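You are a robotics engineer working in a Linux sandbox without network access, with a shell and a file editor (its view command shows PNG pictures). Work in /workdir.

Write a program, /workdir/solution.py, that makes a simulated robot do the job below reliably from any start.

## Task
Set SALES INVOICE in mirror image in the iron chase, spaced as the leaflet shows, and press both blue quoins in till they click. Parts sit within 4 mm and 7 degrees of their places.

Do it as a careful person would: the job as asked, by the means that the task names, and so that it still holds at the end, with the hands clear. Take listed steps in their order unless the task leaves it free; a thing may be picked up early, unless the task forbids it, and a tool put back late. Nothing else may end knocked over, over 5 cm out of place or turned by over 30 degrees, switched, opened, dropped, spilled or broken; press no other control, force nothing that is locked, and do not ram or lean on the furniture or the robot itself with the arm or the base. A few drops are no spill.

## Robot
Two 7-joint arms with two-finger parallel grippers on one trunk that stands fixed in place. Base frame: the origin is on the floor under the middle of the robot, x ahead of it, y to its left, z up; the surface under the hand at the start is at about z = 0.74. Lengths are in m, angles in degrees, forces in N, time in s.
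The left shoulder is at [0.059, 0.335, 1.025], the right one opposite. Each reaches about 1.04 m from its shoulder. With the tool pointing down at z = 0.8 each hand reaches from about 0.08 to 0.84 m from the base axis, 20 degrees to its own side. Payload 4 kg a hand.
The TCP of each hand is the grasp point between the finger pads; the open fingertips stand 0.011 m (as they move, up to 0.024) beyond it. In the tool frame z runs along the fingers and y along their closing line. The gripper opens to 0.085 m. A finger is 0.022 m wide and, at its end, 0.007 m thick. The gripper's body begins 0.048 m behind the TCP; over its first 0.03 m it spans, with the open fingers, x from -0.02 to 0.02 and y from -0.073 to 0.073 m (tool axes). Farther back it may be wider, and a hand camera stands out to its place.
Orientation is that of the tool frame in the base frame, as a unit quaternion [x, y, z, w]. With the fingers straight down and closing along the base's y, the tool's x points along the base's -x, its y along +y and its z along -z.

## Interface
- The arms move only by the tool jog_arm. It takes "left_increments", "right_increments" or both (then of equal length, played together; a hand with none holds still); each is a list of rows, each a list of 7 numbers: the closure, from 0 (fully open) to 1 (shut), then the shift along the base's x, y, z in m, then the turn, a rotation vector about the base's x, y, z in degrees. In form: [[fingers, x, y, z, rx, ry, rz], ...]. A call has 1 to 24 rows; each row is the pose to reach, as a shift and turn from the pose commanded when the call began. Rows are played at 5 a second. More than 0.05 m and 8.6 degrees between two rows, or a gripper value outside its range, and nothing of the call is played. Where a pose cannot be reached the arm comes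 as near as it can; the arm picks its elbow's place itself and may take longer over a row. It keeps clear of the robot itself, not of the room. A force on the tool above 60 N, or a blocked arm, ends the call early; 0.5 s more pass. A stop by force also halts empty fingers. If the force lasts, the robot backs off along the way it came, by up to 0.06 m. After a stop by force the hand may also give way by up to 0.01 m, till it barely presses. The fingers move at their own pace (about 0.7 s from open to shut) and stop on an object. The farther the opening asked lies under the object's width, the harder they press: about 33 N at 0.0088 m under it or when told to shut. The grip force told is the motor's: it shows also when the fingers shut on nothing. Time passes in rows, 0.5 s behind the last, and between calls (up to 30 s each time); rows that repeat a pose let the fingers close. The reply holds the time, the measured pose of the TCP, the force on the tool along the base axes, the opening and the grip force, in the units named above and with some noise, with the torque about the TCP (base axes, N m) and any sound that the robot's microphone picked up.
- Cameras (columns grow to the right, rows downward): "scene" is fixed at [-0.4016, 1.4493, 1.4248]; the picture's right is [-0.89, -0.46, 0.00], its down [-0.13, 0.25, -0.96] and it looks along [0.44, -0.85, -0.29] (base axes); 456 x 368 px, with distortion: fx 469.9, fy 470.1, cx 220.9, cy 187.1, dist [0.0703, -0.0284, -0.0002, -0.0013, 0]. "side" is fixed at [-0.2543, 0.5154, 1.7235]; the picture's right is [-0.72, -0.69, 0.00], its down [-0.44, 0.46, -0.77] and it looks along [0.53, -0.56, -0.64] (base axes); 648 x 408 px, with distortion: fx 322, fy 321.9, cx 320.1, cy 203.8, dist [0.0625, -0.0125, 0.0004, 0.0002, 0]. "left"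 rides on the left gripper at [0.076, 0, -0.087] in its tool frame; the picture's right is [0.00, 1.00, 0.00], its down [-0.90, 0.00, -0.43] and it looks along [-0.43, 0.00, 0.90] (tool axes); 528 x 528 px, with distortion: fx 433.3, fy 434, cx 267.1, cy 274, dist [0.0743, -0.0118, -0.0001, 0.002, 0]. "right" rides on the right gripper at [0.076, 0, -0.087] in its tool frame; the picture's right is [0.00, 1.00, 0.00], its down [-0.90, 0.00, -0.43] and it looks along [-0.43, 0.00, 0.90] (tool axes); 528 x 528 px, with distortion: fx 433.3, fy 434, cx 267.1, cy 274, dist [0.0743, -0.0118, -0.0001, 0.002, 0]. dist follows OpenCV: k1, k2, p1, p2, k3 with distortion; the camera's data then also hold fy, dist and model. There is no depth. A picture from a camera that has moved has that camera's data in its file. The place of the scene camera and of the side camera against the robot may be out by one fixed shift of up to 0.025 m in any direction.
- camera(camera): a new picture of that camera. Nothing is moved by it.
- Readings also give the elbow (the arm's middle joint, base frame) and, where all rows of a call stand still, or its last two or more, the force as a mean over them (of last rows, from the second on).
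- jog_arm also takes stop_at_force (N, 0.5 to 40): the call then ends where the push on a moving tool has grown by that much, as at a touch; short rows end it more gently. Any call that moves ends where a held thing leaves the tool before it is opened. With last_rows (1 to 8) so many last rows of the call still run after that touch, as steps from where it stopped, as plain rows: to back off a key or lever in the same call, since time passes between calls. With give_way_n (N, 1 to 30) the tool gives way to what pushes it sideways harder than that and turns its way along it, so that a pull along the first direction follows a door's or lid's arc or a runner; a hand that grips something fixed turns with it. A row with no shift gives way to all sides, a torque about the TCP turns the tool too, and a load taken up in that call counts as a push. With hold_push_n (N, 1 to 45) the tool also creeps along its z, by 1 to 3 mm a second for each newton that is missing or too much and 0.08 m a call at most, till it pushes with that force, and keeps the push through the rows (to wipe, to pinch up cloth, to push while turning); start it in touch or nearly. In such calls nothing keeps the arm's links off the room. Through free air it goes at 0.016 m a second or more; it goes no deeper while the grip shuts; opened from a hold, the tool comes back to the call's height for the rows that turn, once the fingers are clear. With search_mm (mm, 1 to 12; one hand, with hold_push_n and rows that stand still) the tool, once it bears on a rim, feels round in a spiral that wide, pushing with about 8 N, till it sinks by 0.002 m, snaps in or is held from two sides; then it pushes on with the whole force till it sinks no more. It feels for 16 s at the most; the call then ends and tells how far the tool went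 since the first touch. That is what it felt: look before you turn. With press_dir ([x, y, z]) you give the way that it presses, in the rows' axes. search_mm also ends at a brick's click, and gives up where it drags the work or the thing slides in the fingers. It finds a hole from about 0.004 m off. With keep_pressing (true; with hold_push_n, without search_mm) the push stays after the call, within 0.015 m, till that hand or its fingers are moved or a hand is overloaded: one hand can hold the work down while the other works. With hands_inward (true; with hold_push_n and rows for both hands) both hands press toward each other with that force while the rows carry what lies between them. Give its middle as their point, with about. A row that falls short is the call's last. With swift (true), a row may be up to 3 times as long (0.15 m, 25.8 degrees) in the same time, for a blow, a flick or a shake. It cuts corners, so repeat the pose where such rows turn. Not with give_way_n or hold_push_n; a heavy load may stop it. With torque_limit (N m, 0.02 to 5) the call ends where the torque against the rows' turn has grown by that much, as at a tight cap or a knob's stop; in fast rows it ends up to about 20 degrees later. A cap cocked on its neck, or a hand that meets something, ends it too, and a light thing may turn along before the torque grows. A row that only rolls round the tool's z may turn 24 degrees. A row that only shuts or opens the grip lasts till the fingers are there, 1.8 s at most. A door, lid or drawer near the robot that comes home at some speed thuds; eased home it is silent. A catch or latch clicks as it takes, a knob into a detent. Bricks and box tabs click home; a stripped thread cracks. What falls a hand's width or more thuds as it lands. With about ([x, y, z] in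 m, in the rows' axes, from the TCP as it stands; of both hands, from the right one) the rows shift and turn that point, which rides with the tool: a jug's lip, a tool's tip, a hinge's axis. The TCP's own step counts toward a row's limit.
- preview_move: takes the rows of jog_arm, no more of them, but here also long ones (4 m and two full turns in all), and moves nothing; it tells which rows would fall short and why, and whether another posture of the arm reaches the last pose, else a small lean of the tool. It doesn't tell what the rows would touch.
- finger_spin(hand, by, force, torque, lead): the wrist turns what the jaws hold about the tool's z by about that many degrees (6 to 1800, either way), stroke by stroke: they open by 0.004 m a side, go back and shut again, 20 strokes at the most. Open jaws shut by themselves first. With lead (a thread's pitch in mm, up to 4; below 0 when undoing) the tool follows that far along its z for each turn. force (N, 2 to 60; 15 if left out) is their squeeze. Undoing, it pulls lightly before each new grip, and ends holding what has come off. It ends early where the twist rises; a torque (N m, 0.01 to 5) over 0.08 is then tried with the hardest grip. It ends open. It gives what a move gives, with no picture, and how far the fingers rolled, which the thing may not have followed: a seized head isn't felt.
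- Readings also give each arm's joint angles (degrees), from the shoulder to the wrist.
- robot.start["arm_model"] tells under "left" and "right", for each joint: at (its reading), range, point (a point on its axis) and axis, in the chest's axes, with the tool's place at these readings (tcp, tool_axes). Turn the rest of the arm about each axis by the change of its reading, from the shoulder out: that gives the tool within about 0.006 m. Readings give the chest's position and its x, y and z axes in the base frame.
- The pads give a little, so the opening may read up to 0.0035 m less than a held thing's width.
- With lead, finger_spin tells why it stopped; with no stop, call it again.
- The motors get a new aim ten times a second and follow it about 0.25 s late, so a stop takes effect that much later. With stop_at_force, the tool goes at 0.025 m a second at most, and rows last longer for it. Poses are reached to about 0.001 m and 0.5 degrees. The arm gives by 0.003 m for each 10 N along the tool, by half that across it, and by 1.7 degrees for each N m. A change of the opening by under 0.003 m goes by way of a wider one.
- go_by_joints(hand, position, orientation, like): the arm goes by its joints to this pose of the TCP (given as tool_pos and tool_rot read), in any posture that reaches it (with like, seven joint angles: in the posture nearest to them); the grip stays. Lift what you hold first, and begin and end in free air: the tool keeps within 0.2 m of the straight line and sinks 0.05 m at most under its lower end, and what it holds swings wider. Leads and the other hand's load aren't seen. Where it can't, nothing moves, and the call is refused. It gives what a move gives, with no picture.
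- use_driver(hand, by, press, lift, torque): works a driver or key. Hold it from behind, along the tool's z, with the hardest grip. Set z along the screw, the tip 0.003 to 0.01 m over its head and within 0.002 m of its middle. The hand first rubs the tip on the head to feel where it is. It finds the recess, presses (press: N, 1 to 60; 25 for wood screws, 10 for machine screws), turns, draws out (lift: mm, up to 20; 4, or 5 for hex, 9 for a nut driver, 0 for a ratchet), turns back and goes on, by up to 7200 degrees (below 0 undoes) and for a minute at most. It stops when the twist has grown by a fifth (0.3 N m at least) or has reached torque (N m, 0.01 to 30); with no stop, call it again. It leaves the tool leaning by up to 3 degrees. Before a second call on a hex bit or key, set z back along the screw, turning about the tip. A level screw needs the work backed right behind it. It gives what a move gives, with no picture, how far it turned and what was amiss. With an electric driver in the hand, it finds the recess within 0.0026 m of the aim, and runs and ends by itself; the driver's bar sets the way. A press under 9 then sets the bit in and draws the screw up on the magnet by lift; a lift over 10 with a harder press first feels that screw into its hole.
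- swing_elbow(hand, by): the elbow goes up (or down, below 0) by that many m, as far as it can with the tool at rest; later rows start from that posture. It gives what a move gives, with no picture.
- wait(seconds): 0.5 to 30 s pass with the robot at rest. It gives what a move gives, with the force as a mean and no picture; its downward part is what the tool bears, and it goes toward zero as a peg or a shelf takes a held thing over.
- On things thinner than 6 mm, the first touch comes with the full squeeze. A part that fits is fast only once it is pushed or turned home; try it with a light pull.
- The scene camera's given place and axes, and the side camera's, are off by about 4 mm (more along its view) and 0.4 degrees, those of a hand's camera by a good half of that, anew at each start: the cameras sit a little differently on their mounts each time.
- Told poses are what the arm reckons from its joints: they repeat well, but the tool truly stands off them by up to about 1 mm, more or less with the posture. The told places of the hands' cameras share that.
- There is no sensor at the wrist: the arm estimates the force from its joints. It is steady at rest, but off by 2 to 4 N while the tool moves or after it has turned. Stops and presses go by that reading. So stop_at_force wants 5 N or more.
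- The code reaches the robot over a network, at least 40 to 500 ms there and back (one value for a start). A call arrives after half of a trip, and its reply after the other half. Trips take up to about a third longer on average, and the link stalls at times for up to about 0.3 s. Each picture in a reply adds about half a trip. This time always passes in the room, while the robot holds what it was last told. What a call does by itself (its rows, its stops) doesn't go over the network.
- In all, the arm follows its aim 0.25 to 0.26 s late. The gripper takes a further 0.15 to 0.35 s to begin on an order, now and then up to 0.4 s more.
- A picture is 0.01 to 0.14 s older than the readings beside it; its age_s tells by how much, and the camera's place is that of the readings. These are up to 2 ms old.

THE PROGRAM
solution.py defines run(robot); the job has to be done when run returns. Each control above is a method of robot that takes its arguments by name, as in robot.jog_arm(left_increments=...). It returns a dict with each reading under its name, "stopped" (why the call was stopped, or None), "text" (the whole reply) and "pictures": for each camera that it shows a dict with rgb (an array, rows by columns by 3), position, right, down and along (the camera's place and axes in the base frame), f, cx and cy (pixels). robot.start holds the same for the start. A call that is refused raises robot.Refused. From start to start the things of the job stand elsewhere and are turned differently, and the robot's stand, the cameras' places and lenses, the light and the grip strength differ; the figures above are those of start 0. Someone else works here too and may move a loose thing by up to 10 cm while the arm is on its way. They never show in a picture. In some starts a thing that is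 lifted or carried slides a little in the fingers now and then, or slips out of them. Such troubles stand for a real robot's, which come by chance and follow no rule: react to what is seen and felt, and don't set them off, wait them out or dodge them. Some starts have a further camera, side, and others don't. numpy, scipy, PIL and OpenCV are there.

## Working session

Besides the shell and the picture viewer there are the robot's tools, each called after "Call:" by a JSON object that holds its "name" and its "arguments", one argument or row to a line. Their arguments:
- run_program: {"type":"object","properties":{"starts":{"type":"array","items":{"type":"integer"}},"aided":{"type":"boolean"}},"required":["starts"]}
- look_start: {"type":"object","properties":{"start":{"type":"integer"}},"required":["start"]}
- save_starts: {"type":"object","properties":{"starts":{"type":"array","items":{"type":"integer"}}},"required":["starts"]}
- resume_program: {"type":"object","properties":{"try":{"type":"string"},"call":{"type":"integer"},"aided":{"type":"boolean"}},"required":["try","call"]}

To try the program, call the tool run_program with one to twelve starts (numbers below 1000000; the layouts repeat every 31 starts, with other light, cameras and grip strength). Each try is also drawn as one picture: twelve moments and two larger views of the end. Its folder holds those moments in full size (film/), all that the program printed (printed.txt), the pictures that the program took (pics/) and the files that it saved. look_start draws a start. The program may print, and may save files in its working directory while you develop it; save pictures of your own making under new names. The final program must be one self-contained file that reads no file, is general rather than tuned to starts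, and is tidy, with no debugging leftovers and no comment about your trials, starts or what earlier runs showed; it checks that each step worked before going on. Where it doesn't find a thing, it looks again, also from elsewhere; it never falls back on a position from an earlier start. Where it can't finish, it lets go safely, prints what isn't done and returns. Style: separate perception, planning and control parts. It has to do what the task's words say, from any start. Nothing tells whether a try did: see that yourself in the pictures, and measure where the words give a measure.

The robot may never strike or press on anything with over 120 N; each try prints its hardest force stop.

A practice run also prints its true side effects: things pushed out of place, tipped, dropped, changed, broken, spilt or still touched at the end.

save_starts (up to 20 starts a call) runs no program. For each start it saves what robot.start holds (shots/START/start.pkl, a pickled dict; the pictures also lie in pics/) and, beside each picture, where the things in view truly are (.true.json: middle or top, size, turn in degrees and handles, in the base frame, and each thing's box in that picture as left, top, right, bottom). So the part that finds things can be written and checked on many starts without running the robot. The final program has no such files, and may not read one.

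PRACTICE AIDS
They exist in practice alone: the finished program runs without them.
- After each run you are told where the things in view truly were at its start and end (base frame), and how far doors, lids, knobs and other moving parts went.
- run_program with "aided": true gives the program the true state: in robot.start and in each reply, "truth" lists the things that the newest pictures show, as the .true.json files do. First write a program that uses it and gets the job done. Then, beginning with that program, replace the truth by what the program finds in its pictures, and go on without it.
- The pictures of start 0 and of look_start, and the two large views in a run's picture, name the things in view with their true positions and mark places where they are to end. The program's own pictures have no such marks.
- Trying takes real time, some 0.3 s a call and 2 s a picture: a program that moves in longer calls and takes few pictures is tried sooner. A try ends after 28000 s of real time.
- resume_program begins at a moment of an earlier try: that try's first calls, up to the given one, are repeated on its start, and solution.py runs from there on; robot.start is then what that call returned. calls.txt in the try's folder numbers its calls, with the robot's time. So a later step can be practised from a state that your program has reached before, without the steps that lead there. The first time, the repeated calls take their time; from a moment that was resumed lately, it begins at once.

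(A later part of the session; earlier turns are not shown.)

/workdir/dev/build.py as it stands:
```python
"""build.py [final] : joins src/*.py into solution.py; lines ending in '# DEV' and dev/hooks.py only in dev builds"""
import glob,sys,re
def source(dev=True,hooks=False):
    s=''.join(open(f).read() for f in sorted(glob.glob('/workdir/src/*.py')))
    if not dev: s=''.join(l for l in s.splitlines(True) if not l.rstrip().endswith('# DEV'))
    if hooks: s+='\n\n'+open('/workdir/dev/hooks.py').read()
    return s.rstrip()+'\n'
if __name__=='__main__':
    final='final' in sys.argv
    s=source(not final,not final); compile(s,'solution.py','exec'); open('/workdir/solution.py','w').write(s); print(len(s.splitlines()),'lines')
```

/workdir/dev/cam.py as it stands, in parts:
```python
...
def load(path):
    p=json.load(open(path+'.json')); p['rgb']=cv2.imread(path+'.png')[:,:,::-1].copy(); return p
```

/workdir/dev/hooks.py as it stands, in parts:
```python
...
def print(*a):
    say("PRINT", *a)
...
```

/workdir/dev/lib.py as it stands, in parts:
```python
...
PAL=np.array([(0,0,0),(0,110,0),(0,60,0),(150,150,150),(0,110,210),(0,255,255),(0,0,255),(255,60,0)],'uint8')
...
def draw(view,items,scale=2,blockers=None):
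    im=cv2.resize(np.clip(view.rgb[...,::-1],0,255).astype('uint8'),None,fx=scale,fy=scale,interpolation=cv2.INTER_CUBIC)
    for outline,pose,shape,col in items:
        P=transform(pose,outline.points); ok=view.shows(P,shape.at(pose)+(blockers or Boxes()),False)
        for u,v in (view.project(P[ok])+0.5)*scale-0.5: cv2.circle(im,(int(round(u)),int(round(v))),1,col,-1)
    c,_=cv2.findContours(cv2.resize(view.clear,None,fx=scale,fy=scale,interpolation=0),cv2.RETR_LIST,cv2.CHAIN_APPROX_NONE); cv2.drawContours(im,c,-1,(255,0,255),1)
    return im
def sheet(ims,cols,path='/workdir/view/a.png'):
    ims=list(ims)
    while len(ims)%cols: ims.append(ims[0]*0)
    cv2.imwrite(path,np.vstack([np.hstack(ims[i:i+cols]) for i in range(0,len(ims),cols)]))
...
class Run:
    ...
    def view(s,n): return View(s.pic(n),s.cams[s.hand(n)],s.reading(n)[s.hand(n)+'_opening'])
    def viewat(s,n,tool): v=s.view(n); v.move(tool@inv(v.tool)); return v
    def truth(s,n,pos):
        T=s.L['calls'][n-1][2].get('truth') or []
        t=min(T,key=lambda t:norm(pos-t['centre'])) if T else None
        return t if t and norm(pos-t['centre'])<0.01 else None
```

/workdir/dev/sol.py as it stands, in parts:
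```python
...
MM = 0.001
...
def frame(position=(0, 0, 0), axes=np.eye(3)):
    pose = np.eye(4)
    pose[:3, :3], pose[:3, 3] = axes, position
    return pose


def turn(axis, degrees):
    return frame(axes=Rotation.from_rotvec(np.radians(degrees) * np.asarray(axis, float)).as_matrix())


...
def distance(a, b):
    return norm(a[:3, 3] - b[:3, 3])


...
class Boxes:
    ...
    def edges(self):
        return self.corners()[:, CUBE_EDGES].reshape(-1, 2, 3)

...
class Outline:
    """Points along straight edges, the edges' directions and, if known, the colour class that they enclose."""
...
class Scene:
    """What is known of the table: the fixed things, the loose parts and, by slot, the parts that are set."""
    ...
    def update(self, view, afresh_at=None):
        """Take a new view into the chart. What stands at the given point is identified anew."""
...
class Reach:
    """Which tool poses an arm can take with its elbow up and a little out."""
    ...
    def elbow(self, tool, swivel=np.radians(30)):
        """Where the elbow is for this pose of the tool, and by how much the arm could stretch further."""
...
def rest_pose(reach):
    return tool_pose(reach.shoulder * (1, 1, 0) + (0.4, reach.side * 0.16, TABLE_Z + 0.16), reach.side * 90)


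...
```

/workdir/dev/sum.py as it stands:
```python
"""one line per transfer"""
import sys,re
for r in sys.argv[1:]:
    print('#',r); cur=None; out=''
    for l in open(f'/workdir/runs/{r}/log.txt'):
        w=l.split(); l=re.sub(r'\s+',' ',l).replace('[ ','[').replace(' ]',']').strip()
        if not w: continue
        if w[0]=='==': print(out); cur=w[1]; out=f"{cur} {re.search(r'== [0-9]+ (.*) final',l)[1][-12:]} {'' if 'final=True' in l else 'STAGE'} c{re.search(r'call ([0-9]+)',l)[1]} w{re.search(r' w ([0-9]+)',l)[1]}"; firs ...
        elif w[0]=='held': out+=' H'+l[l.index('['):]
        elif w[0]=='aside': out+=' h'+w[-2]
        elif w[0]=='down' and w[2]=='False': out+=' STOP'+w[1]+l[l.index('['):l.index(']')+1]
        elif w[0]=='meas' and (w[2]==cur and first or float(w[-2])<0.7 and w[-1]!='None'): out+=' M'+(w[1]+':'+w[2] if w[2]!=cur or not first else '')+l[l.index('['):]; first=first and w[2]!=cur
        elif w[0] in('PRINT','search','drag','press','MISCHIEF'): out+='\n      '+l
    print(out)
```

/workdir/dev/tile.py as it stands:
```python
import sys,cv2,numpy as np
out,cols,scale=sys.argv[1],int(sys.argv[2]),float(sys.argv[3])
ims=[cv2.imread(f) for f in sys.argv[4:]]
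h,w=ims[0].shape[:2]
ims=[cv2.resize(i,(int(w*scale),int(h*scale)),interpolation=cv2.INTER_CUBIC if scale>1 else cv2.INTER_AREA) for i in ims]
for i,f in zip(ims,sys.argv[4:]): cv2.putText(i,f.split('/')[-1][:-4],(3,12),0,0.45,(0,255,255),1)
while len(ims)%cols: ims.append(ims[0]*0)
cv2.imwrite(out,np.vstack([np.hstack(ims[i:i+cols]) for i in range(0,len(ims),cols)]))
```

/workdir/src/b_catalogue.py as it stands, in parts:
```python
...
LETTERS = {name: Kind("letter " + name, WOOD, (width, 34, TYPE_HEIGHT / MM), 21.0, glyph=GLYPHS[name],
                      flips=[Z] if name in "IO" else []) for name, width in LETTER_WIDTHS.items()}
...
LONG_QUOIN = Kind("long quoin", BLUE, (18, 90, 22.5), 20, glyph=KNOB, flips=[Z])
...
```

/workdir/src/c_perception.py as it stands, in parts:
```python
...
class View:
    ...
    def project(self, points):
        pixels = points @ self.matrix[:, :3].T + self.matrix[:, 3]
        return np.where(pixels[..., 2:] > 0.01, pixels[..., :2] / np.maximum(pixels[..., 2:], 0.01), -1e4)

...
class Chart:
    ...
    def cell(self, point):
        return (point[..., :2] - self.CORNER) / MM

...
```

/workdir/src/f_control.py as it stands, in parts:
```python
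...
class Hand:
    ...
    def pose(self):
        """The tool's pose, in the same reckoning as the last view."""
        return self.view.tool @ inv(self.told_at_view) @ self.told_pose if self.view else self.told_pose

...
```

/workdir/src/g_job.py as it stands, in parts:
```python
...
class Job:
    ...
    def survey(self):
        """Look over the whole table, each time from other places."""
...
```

```bash
cd /workdir && head -20 runs/011_start3/log.txt; grep -n -A8 "== 18" runs/011_start4/log.txt | head -24;  python dev/sum.py 011_start5 011_start9 | cut -c1-170
```

```text
   chase found 1.21 0.77 [765.4 -85.4 752. ]
   leaflet 0.93 0
   chase 21 [-0.1  0.7 -1.6 -0.4] 0.87 427.0
   chase 24 [ 1.1  0.8  0.7 -0.4] 0.95 294.0
== 0 long spacing stick right final=True at [ 491.4 -256.3  749.3] yaw 142.2 head -128 lean [ 0. -0.  0.] w 16.7 cost 0.0 call 26 t 38.9
   down 27 True [ 0.4  0.5 -0.6] [158 -49 136 108  48  44   2]
   grip d 0.1
PRINT Setback: the hand didn't get through
PRINT Setback: the hand didn't get through
PRINT Setback: the long spacing stick is no longer where it was
   search 37 long spacing stick 1 [ 719.9 -507.5  753.7] [-0.69, -0.02, 0.73] 1.67
   search 39 long spacing stick 2 [ 723.6 -512.   749.8] [-0.01, -0.0, 1.0] 1.4
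   search 42 long spacing stick 3 [ 723.5 -512.2  749.3] [0.0, -0.0, 1.0] 1.47
PRINT Setback: the hand didn't get through
PRINT Setback: the long spacing stick is no longer where it was
   search 49 long spacing stick 1 [ 718.3 -507.3  753.3] [-0.65, -0.01, 0.76] 1.66
   search 51 long spacing stick 2 [ 723.6 -512.3  749.5] [0.01, 0.0, 1.0] 1.4
   search 54 long spacing stick 3 [ 723.5 -512.5  749.3] [0.0, 0.0, 1.0] 1.46
PRINT Setback: the hand didn't get through
PRINT Setback: the long spacing stick is no longer where it was
243:== 18 long quoin right final=True at [ 501.8 -176.5  751.2] yaw 126.0 head -144 lean [ 0. -0.  0.] w 18.0 cost 0.0 call 305 t 595.5
244-   down 306 True [-0.5  0.4 -1. ] [ 26  42  11 102 -12  38  28]
245-   grip d -0.0
246-PRINT Setback: the long quoin slipped out of the fingers
247-   search 311 long quoin 1 [ 490.9 -154.5  753.9] [0.99, 0.11, -0.03] 2.08
248-   search 313 long quoin 2 [ 484.2 -154.5  751.2] [0.0, 0.0, 1.0] 1.45
249-   search 316 long quoin 3 [ 487.3 -155.6  749. ] [1.0, 0.0, 0.0] 1.51
250:== 18 long quoin left final=False at [ 487.3 -155.6  749. ] yaw 118.6 head -151 lean [ 26. -48.   0.] w 22.5 cost 3.0 call 318 t 645.5
251-   down 319 True [ 0.7 -0.3 -0.7] [  94   83   55   58   -1   62 -102]
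252-   grip d 0.4
253-   held 323 [ 2.9  0.6 -1.3  2.1] 0.88
254-   down 324 True [-0.2  0.1 -0.5] [ 32  70  12  43 -27 103 -22]
255:== 18 long quoin right final=False at [460.   0. 785.] yaw 0.4 head -90 lean [55.  0. -0.] w 18.0 cost 1.7 call 329 t 674.2
256-   down 330 True [ 0.5 -0.5 -0.2] [-12  58 -30 113 -74  31 158]
257-   grip d -0.0
258-   held 334 [ 5.5 -0.4  1.3  7.1] 0.18
259-   ! 335 jog_arm stopped in row 8 (right hand): the force on the tool changed by as much as was asked; the commanded pose now lies on the row's line, as far along as the tool got
260-   down 335 False [0.7 0.3 3.7] [64 69 30 55 -4 86 46]
261-PRINT Setback: the long quoin is no longer where it was
262-   search 342 long quoin 1 [462.    3.  767.8] [0.9, 0.43, 0.04] 1.75
263-   search 344 long quoin 2 [461.    3.2 754.1] [0.99, -0.11, 0.05] 1.35
--
269:== 18 long quoin right final=False at [461.8   2.3 751.5] yaw -179.6 head -90 lean [  0. -14.   0.] w 22.5 cost 0.0 call 357 t 763.0
270-   down 358 True [ 0.5 -0.3 -0.4] [ 56  43  16 104  -2  24  47]
# 011_start5

0  stick right  c26 w16 H[-0.6 -0.1 0.1 1.4] 0.99 h6.8 M[1.2 -0.7] 0.0 0.92 1.0
1  spacer left  c42 w18 H[0.1 -0. -0.6 -0.2] 1.0 h6.2 M[1. -0.8] 1.0 0.89 1.0
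2 etter S left  c57 w22 H[-0.3 -0.1 -1. -0.] 0.86 h8.0 M[2.3 -1.2] 0.2 0.91 0.91
3 etter E left  c72 w19 H[-0.9 -0.2 -1.1 0.6] 0.86 h13.0 M[0.9 -2.2] 0.1 0.91 0.91
4 etter L left  c87 w18 H[-0.9 -0.1 -0.8 0.8] 0.99 h13.2 M[1.9 -1.9] 0.3 0.85 0.85
5 etter A left  c102 w34 H[-1.3 -0.1 0.7 -0.6] 0.72 h9.5 M116:4[1.4 0.1] 0.2 0.61 1.0 M[3.5 -0.8] 0.0 0.82 0.87
      drag 123 [2.9 3.3 -0.8] by [2.7 5.5 -0.] [-3.6, -4.1, 6.0] lean [2. -5. 0.]
6 tter S right  c129 w22 H[0.5 -0.1 0.5 -1.] 0.85 h11.0 M[1.9 -1.2] 1.2 0.83 0.83
7 spacer right  c144 w18 H[0.3 -0.1 -0.7 -0.5] 1.0 h14.5 M[0.6 -1.2] 0.1 0.91 1.0
8 s rule right  c159 w12 H[-0.3 -0. 0. -0.4] 0.76 h13.5 M[1.1 -1.7] 0.7 0.9 1.0
9 etter E left  c176 w19 H[-0.1 -0.2 0.4 0.4] 0.74 h2.2 M189:5[1. -0.1] 0.1 0.63 0.91 M[2. -1.4] 0.4 0.89 0.89
10 etter C left  c191 w23 H[-0.2 -0.1 0.4 -0.5] 0.82 h10.8 M[1.3 -0.9] 0.2 0.84 0.84
11 etter I left  c206 w13 H[-0.7 -0.1 0.6 0.8] 0.76 h10.5 M219:8[2. -0.3] 0.3 0.65 0.93 M[3.6 -1.5] 0.5 0.9 0.95
      drag 224 [1.6 1.9 0.4] by [3.5 5.7 -0.] [-0.6, -3.1, 6.1] lean [0. -0. 0.]
12 etter O left  c230 w24 H[0.8 -0.1 -1. -1.9] 0.83 h13.8 M[0.7 -1.] 0.0 0.91 0.91
13 etter V left  c245 w25 H[-0.8 0. -0.4 -0.9] 0.86 h12.0 M[1. -3.9] 0.8 0.9 0.9
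      drag 264 [5.1 3.1 0.] by [5.8 3.1 -0.] [-2.1, -2.9, 6.0] lean [0. -0. 0.]
14 tter N right  c270 w28 H[-0. -0.3 -0.8 -1.] 0.67 h12.0 M[3.8 -1.9] 5.3 0.84 0.99
      drag 288 [4.2 4.6 -0.1] by [3.9 5.8 -0.] [-1.7, -3.0, 6.5] lean [-0. -0. 0.]
      drag 297 [3.8 2.8 -0.3] by [4.7 3.9 -0.] [-3.5, -3.4, 6.7] lean [-0. -0. 0.]
15 etter I left  c306 w13 H[-1.7 -0.1 0.2 5.5] 0.8 h10.8 M[1.7 -3.9] 0.1 0.8 0.94
      drag 325 [6. 2.9 -0.2] by [5.9 3.8 -0.] [-4.6, -3.8, 7.5] lean [-0. 0. 0.]
16  stick right  c331 w16 H[0.2 -0.2 -1.2 0.1] 1.0 h15.5 M[0.9 -1.] 0.2 0.9 1.0
17  stick right  c346 w16 H[1.2 -0.1 -1.5 0.1] 0.98 h14.8 M359:16[0.5 -1.2] 0.0 0.69 1.0 M[1.8 -2.1] 0.1 0.89 1.0
18  quoin right  c361 w18 H[-0.7 -0. 1. -1.8] 0.9 h6.5 M[0.4 -0.2] 0.0 0.98 0.98
      drag 377 [3.8 3.6 0.5] by [3.9 4.7 0.] [-3.6, -2.6, 7.0] lean [0. -0. 0.]
19  quoin right  c384 w18 H[0.9 0.1 -0.5 -1.1] 0.98 h8.0 M[0.4 -0.2] 0.4 0.96 0.96
      press 398 [0.7 0.3 0.6] [-4.0, -2.4, 13.9] lean [0. 0. -0.] M401:12[-0. -0.5] 0.4 0.54 0.85
      press 408 [0.2 -0.5 0.3] [0.0, -0.6, 2.5] lean [-0. -0. 0.] M411:8[-0. -0.2] 0.1 -0.08 1.0 M413:8[-0. -0.2] 0.1 -0.08 1.0 M415:8[-0. -0.2] 0.1 -0.08 1.0
# 011_start9

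0  stick right  c26 w16 H[0.7 -0. -0.8 -0.1] 0.89 h7.2 M[1.6 -0.8] 0.3 0.85 1.0
1 spacer right  c41 w18 H[0.8 0.1 -0.4 -0.2] 0.98 h7.5 M[0.2 -0.2] 0.0 0.82 1.0
2 tter S right  c57 w22 H[0. 0.1 -0.8 0.8] 0.94 h8.0 M[2.2 -1.1] 0.6 0.81 0.81
3 tter E right  c72 w19 H[-0.2 -0.2 -0.6 -1.] 0.85 h12.2 M[1.1 -0.8] 1.4 0.87 0.87
4 etter L left STAGE c88 w18 H[-1.1 0.1 0.5 -0.7] 0.98
4 tter L right  c100 w18 H[0.9 0.2 -0.4 -0.2] 0.8 h11.2 M[1.8 -0.9] 0.0 0.84 0.84
5 tter A right  c115 w26 H[0.7 -0.2 -1. 0.4] 0.94 h12.0 M[5.4 -1.5] 0.9 0.91 0.91
      drag 133 [4.4 5.5 -0.1] by [3.5 7.4 -0.] [-1.7, -5.5, 7.1] lean [0. -0. 0.]
6 etter S left STAGE c140 w22 H[-1.1 -0. 0.7 0.8] 0.89
6 tter S right  c152 w22 H[-0.1 0.1 -0. -1.] 0.86 h11.2 M[1.6 -3.9] 0.4 0.83 0.83
      drag 170 [5.9 3.4 -0.] by [6. 3.6 -0.] [-5.6, -2.5, 6.3] lean [-0. -0. 0.]
7 spacer right  c176 w18 H[0.3 0.1 0.8 -1.] 0.98 h12.5 M[1.5 -1.9] 0.1 0.88 1.0
8 s rule right  c193 w12 H[0.6 -0.1 -0.6 -1.1] 1.0 h14.0 M[0.7 -0.7] 0.6 0.85 1.0
9 etter E left  c209 w19 H[0.3 0. -0.2 -0.9] 0.81 h5.2 M[0. -1.5] 1.0 0.85 0.85
10 tter C right  c225 w23 H[0.4 -0. -0.1 2.1] 0.85 h14.0 M[1.3 -3.3] 1.0 0.83 0.83
      drag 244 [5.3 2.1 0.5] by [5.3 3.3 -0.] [-4.8, -4.9, 8.5] lean [0. -0. 0.]
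11 tter I right  c250 w13 H[-0.1 0.1 -1. -1.6] 0.81 h12.2 M[0.7 -0.9] 0.3 0.71 0.71
12 etter O left  c266 w24 H[0.9 -0.1 -0.8 -0.8] 0.89 h14.0 M[1.7 -3.7] 0.5 0.87 0.87
      drag 285 [4.9 2.4 0.1] by [5.7 3.6 -0.] [-1.7, -1.4, 7.5] lean [-0. 0. 0.]
13 etter V left  c292 w25 H[-0.4 0. -1.2 0.1] 0.88 h14.0 M[1.2 -1.3] 0.2 0.9 0.9
14 tter N right  c308 w28 H[0.8 -0.1 0.2 -3.9] 0.66 h11.8 M[1.6 -2.3] 2.1 0.85 0.96
15 etter I left  c324 w13 H[1. 0.1 -3.1 -0.3] 0.77 h16.2 M[2. -1.9] 0.7 0.71 0.71
16  stick right STAGE c340 w16 H[-4.3 -0.1 6.1 -1.7] 0.7
16  stick right  c351 w16 H[0.2 -0.1 -0.5 1.3] 0.98 h14.0 M[2.2 -1.7] 0.0 0.67 1.0
17  stick right STAGE c366 w16 H[-0.3 -1.2 -0.5 2.4] 0.71 STOP372[0.5 -0.1 3.6]
17  stick right  c377 w16 H[-0.7 0.1 -1.3 0.2] 1.0 h14.5 M390:15[1.9 -0.9] 0.0 0.58 0.86 M[1.4 -1.7] 0.3 0.73 1.0
18  quoin right  c392 w18 H[-0.5 0.2 -0. 1.] 0.87 h7.2 M[-0.2 -0.3] 0.1 0.96 0.97
19  quoin right  c404 w18 H[1.9 -0. -2.2 1.1] 0.91 h9.8 M415:17[0.7 -1.4] 0.0 0.66 1.0 M[-0.3 0.6] 0.1 0.94 0.94
      press 420 [0.4 0.4 0.6] [-3.4, -1.0, 14.2] lean [0. -0. 0.] M423:12[-0.7 -0.3] 1.6 0.57 0.87
      press 430 [-0.5 0.1 1.3] [-0.6, 0.9, 1.1] lean [-0. -0. 0.] M433:2[1.1 -0.3] 1.6 0.69 0.69 M433:8[0. -0.1] 0.2 -0.08 1.0
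```

```bash
cd /workdir/runs/011_start4 && ls o3[1-6]* | tr '\n' ' '; python ../../dev/tile.py ../../view/a.png 4 0.42 o311_search.jpg o313_search.jpg o316_search.jpg o323_held.jpg o334_held.jpg o342_search.jpg o344_search.jpg o347_search.jpg; cd /workdir; python - <<'EOF'
import pickle,glob,numpy as np
for f in sorted(glob.glob('shots/*/start.pkl'),key=lambda f:int(f.split('/')[1])):
    s=pickle.load(open(f,'rb')); print(f.split('/')[1],np.round(s['left_joint angles']).astype(int),np.round(s['right_joint angles']).astype(int))
print(s['arm_model']['right']['range'],s['arm_model']['left']['range'])
EOF
```

```text
o311_search.jpg o313_search.jpg o316_search.jpg o323_held.jpg o334_held.jpg o342_search.jpg o344_search.jpg o347_search.jpg o351_search.jpg o354_search.jpg o356_search.jpg o363_search.jpg o365_search.jpg o368_search.jpg 0 [-10  26 -38  85  16  75 152] [-30  39 -61  80  34  80 149]
1 [ -6  19 -22  87   7  75 163] [-13  32 -51  81  25  79 141]
2 [ 19  23 -21  78   8  80 141] [-31  34 -69  90  32  79 139]
3 [ 25  24 -15  69   6  88 142] [123 -42  77  96  41  94 134]
4 [-29  43 -74  83  42  84 136] [ 15  22 -24  76   9  84 141]
5 [-10  25 -38  82  15  78 152] [ -4  32 -41  78  20  78 143]
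6 [ -9  22 -32  83  12  78 156] [-23  32 -63  80  28  85 141]
7 [  9  18 -25  84   8  79 146] [-23  32 -63  82  28  83 141]
8 [  29   27   51   90  -22   73 -155] [  8  20 -31  76  10  86 142]
9 [  1  17 -34  82  10  84 145] [-26  32 -68  79  29  88 141]
10 [-12  25 -37  89  15  71 153] [-10  17 -46  83  12  85 144]
11 [ -5  17 -21  83   6  81 164] [-10  17 -45  85  12  83 145]
12 [  5  34 -33  75  19  76 142] [-28  27 -54  93  23  72 149]
13 [ -8  21 -50  83  16  83 139] [ -5  19 -42  85  13  81 142]
14 [ -2  12 -29  88   6  82 152] [-11  18 -48  85  13  83 143]
15 [ -5  14 -35  87   8  82 150] [-30  22 -71  89  21  84 138]
16 [-32  39 -68  86  36  80 142] [  5  22 -36  83  13  79 139]
17 [ -1  13 -30  86   6  83 152] [-19  30 -54  85  25  77 144]
18 [-18  23 -44  82  16  81 154] [ -1  20 -41  81  13  83 140]
19 [-13  27 -42  87  19  73 149] [-32  21 -72  89  20  85 139]
[[-175.0, 175.0], [-126.0, 126.0], [-175.0, 175.0], [2.0, 145.0], [-175.0, 175.0], [-117.0, 117.0], [-175.0, 175.0]] [[-175.0, 175.0], [-126.0, 126.0], [-175.0, 175.0], [2.0, 145.0], [-175.0, 175.0], [-117.0, 117.0], [-175.0, 175.0]]
```

View /workdir/view/a.png

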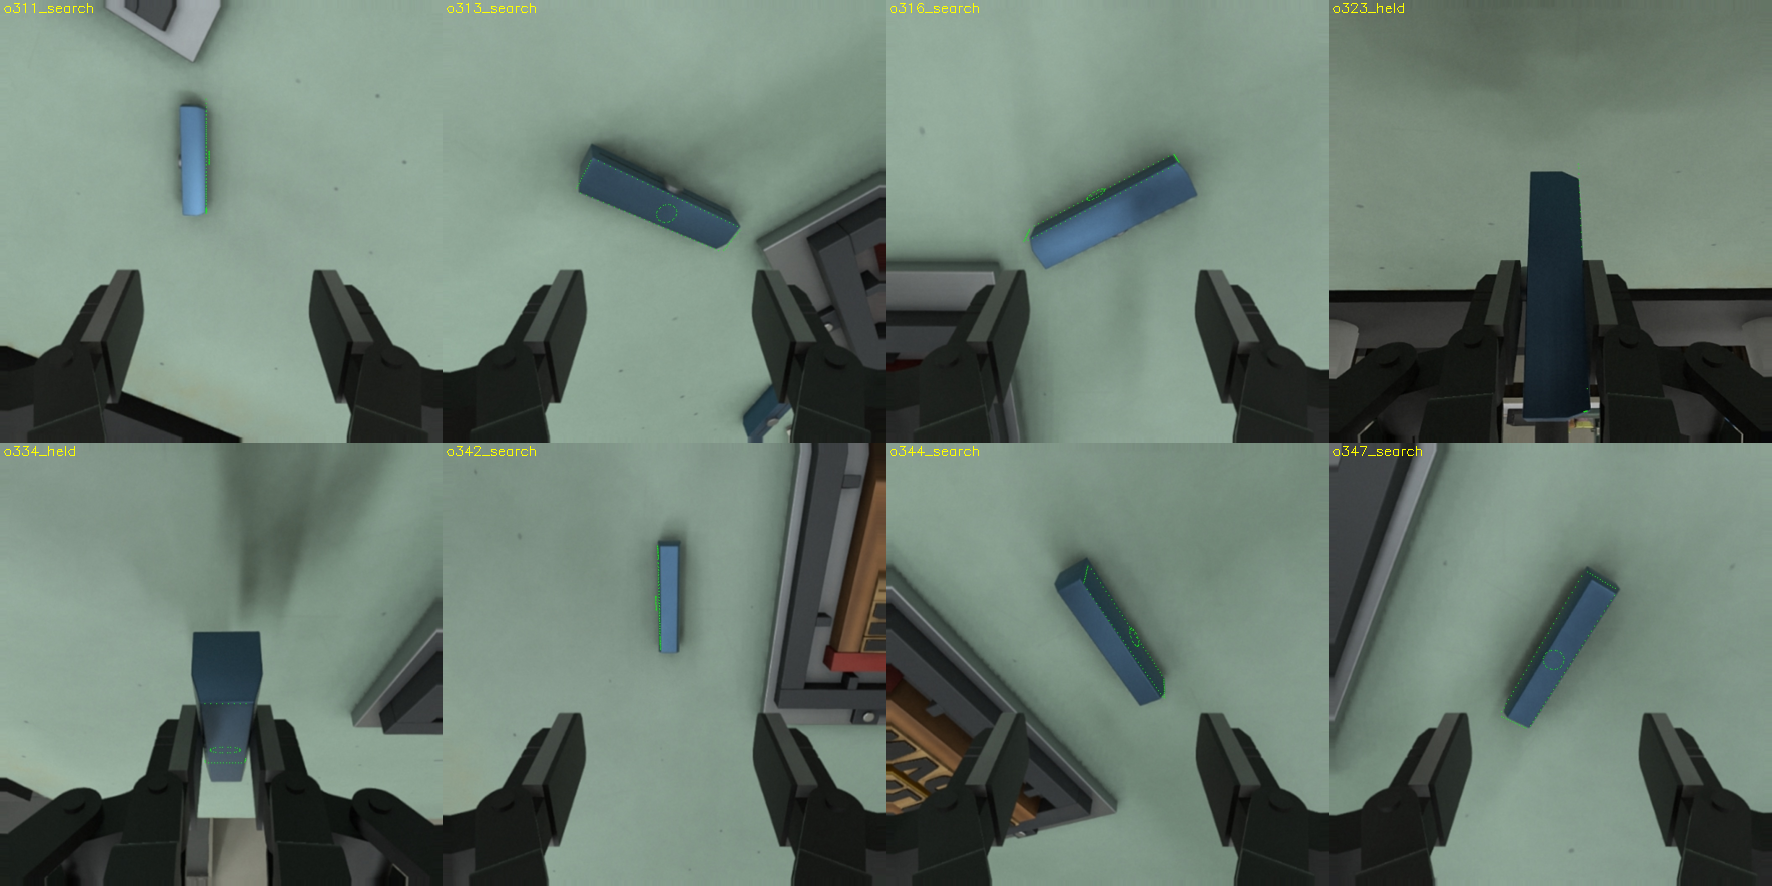

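```bash
cd /workdir && cat runs/01[01]*/log.txt | grep "grip d" | awk '{print $3}' | sort -n | uniq -c | tr '\n' ';'; cd dev; cat > /tmp/t.py <<'EOF'
from lib import *
for name in ('010_start0','010_start12','011_start4','011_start5','011_start9'):
    r=Run(name); s=pickle.load(open(f'/workdir/shots/{name.split("start")[1]}/start.pkl','rb'))
    for h in ('left','right'):
        R=Reach(s,h); rp=rest_pose(R); J=[];S=[]
        for n,kw,rep in r.L['calls']:
            if n!='jog_arm' or h+'_increments' not in kw: continue
            T=frame(rep[h+'_tool_pos'],Rotation.from_quat(rep[h+'_tool_rot']).as_matrix())
            sw=min(np.arange(-180,180,2),key=lambda a:norm(R.elbow(T,np.radians(a))[0]-rep[h+'_elbow'])); S.append(sw)
            if distance(T,rp)<0.01: J.append(np.r_[np.round(rep[h+'_joint angles']),sw].astype(int))
        print(name,h,np.percentile(S,(0,10,50,90,100)),J[0],J[-1])
r=Run('011_start3')
for i,(n,kw,rep) in enumerate(r.L['calls'][:48],1):
    if n=='jog_arm' and 'right_increments' in kw and i>24: print(i,len(kw['right_increments']),rep['right_tool_pos'],np.round(rep['right_joint angles']),rep['stopped'])
    elif i>24: print(i,n,list(kw)[0],kw.get('camera'))
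EOF
PYTHONPATH=. python /tmp/t.py
```

```text
      5 -4.5;      1 -4.2;      4 -0.4;      1 -0.3;      3 -0.2;     24 -0.1;     12 -0.0;     37 0.0;     43 0.1;     14 0.2;      1 0.3;      4 0.4;      5 0.5;      4 0.6;      1 0.8;      1 1.0;Traceback (most recent call last):
  File "/tmp/t.py", line 1, in <module>
    from lib import *
  File "/workdir/dev/lib.py", line 5, in <module>
    from sol import *
  File "/workdir/dev/sol.py", line 12, in <module>
    import cv2
ModuleNotFoundError: No module named 'cv2'
```

```bash
cd /workdir/dev; cp /tmp/t.py tmp.py; python tmp.py
```

```text
010_start0 left [-30. -10.   8.  30.  36.] [-32  27 -14 102   8  52 105   8] [-32  28 -13 101   8  52 105   8]
010_start0 right [-22. -18.   8.  34.  42.] [-50  32 -40 101  24  56  91  22] [-32  27 -14 102   8  52 106   8]
010_start12 left [-180. -116.    8.   26.   32.] [-30  27 -11 102   7  52 107   6] [-10  27  17 102 -10  53 122  -8]
010_start12 right [ 4. 10. 34. 62. 68.] [-42  29 -28 102  17  54  97  16] [-65  57 -84 100  58  80  60  64]
011_start4 left [-54.   -6.   20.   48.8  58. ] [-59  39 -58 101  38  62  78  36] [-16  26   9 102  -5  52 117  -4]
011_start4 right [-40.  -29.2  -6.   12.   26. ] [-21  26   2 102  -1  52 114   0] [-16  26   9 101  -5  53 118  -4]
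011_start5 left [-180.    -7.4    8.    26.    36. ] [-32  27 -14 102   8  52 105   8] [-24  26  -2 102   1  52 112   2]
011_start5 right [-46. -24.  10.  32.  36.] [-36  28 -20 102  11  53 102  10] [ -8  27  22 102 -12  53 124 -10]
011_start9 left [-20.  -8.  16.  24.  26.] [-29  26  -8 102   4  52 109   4] [-26  27  -5 102   3  52 110   4]
011_start9 right [-28. -15.  12.  46.  62.] [-52  33 -43 101  26  57  88  24] [-27  26  -6 102   3  52 110   4]
25 7 [0.4925, -0.2571, 0.8259] [155. -43. 131. 107.  42.  50.   6.] None
26 camera camera right
27 9 [0.4924, -0.2562, 0.7748] [158. -49. 136. 108.  48.  44.   2.] None
28 3 [0.4924, -0.2562, 0.7749] [158. -49. 135. 108.  49.  44.   2.] None
29 3 [0.4926, -0.2569, 0.8253] [155. -44. 131. 106.  42.  50.   7.] None
30 19 [0.7273, -0.1716, 0.8246] [ 175.  -80.   96.   40.   79.   94. -109.] None
31 3 [0.6987, -0.1788, 0.8655] [ 171.  -76.   94.   49.   76.   96. -114.] None
32 24 [0.497, -0.0383, 0.8385] [175. -76.  89.  88.  76.  91.  14.] None
33 3 [0.4718, -0.0549, 0.878] [173. -71.  86.  93.  71.  93.  12.] None
34 16 [0.7255, -0.5129, 0.8254] [148. -79. 100.  38.  75.  93. -19.] None
35 camera camera right
36 4 [0.7249, -0.5124, 0.9104] [151. -73.  99.  28.  74. 101.   1.] None
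37 camera camera right
38 18 [0.6986, -0.5025, 0.84] [132. -77.  92.  75.  88.  80.  92.] None
39 camera camera right
40 24 [0.7153, -0.5093, 0.8401] [141. -74. 102.  53.  73.  86. -78.] None
41 13 [0.7246, -0.5125, 0.839] [ 148.  -75.  109.   38.   66.   90. -154.] None
42 camera camera right
43 24 [0.5387, -0.203, 0.8314] [154. -76.  88.  96.  76.  90. -31.] None
44 20 [0.4397, -0.0371, 0.8269] [175. -72.  94.  99.  72.  84.  48.] None
45 3 [0.4157, -0.056, 0.8663] [173. -67.  90. 103.  68.  86.  46.] None
46 21 [0.7241, -0.5129, 0.8265] [148. -75. 113.  40.  63.  88. -18.] None
47 camera camera right
48 4 [0.7243, -0.5121, 0.9084] [152. -71. 111.  27.  63.  98.   2.] None
```

```bash
cd /workdir/dev; cat > tmp.py <<'EOF'
from lib import *
r=Run('011_start3'); N=[k for k,c in enumerate(r.L['calls'],1) if c[0]=='camera'][:12]
sc=Scene(); sc.survey([r.view(n) for n in N]); print([ (p.kind.name[-7:],p.pose[:2,3].round(2).tolist()) for p in sc.loose if p.kind not in LETTERS.values()])
def crop(): 
    c=sc.chart.cell(np.array([.724,-.513])).astype(int); im=PAL[sc.chart.cover]; im[~sc.area]//=2; return cv2.resize(im[c[1]-132:c[1]+132,c[0]-132:c[0]+132],None,fx=2,fy=2,interpolation=0)
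a=crop(); v=r.view(35); sc.update(v,np.array([.724,-.513])); print(sc.unknown.poses[:,:2,3],sc.unknown.halves)
sheet([a,crop(),draw(v,[],1)],3)
EOF
python tmp.py
```

```text
[('ss rule', [0.87, -0.56]), (' spacer', [0.6, -0.6]), ('g stick', [0.72, -0.51]), ('e stick', [0.43, -0.41]), ('g quoin', [0.84, -0.42]), ('t quoin', [0.7, -0.4]), ('g stick', [0.49, -0.26]), (' spacer', [0.52, -0.13])]
[[ 0.3055     -0.8305    ]
 [ 0.5205     -0.8315    ]
 [ 0.717      -0.831     ]
 [ 0.9665     -0.8325    ]
 [ 0.68882825 -0.50365536]] [[0.0095     0.0325     0.015     ]
 [0.0085     0.0785     0.015     ]
 [0.009      0.042      0.015     ]
 [0.0075     0.0965     0.015     ]
 [0.01441329 0.11181981 0.015     ]]
```

View /workdir/view/a.png

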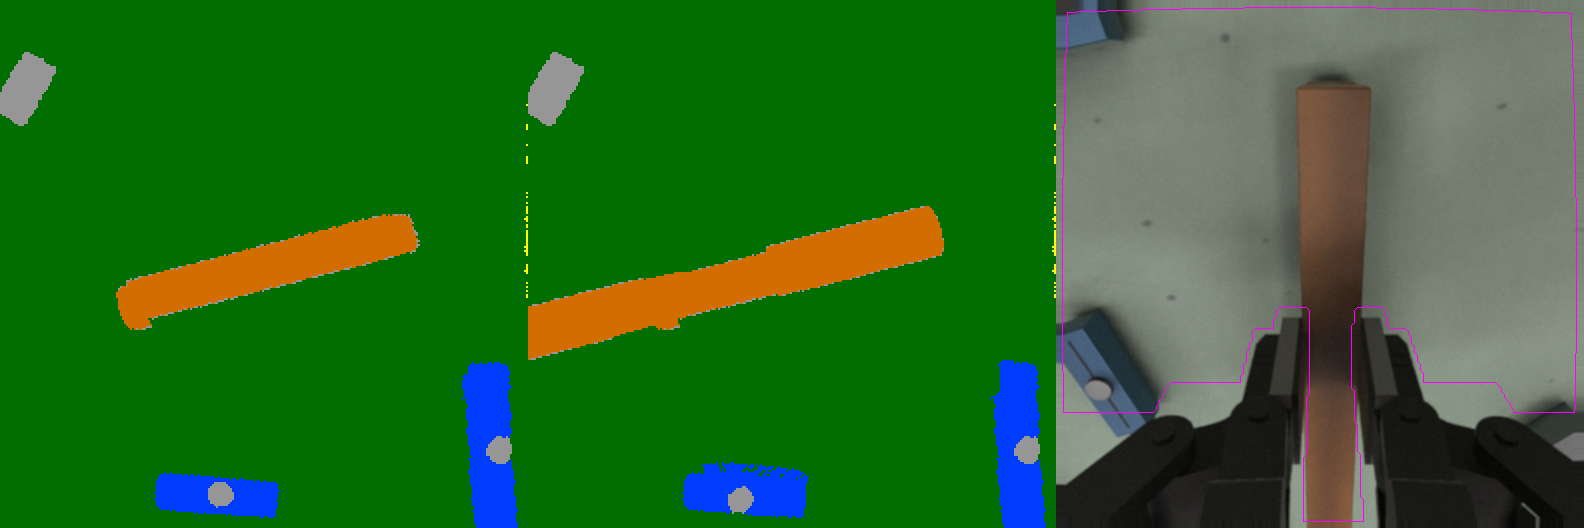

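```bash
cd /workdir/dev; cat > tmp.py <<'EOF'
from lib import *
r=Run('011_start4'); ims=[]
for n,rest in ((316,turn(Y,90)),(347,turn(Y,180))):
    e=[e for e in r.L['events'] if e[0]=='search' and e[1]==n][0]; T=r.truth(n,e[8][:3,3]); print(T)
    for m,tool in e[2][1:]:
        v=r.viewat(m,tool); pose=frame(T['centre'])@turn(Z,np.degrees(np.arctan2(e[8][1,1],e[8][0,1]))-90)@rest
        k=LONG_QUOIN; im=draw(v,[(Outline(k.body.edges(),2*MM),pose,k.shape,(0,255,0))],4); u,w=v.project(pose[:3,3]).astype(int)*4; ims.append(cv2.convertScaleAbs(im[w-350:w+350,u-450:u+450],alpha=1.7))
sheet(ims,2)
EOF
python tmp.py
```

```text
NoneTraceback (most recent call last):
  File "/workdir/dev/tmp.py", line 6, in <module>
    v=r.viewat(m,tool); pose=frame(T['centre'])@turn(Z,np.degrees(np.arctan2(e[8][1,1],e[8][0,1]))-90)@rest
                                   ~^^^^^^^^^^
TypeError: 'NoneType' object is not subscriptable
```

View /workdir/view/a.png

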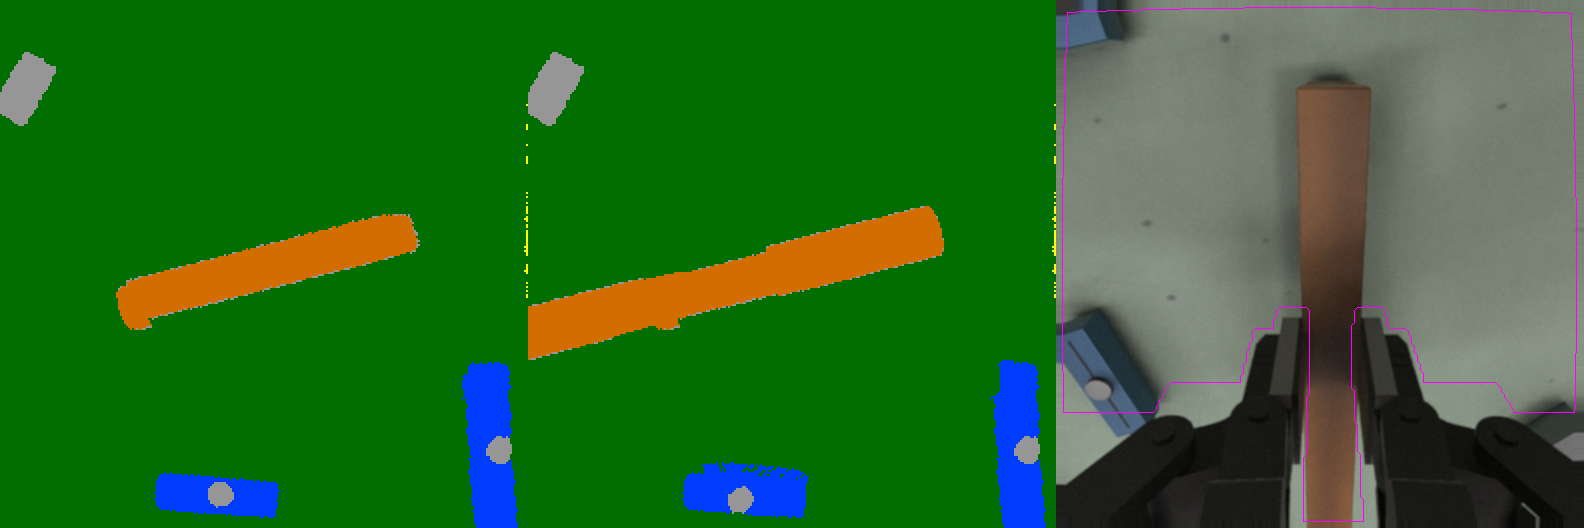

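```bash
cd /workdir/dev; sed -i "s/T=r.truth(n,e\[8\]\[:3,3\]); print(T)/T={'centre':e[8][:3,3]}/" tmp.py; python tmp.py; python tile.py ../view/a.png 1 0.7 ../view/a.png
```

```text
(no output)
```

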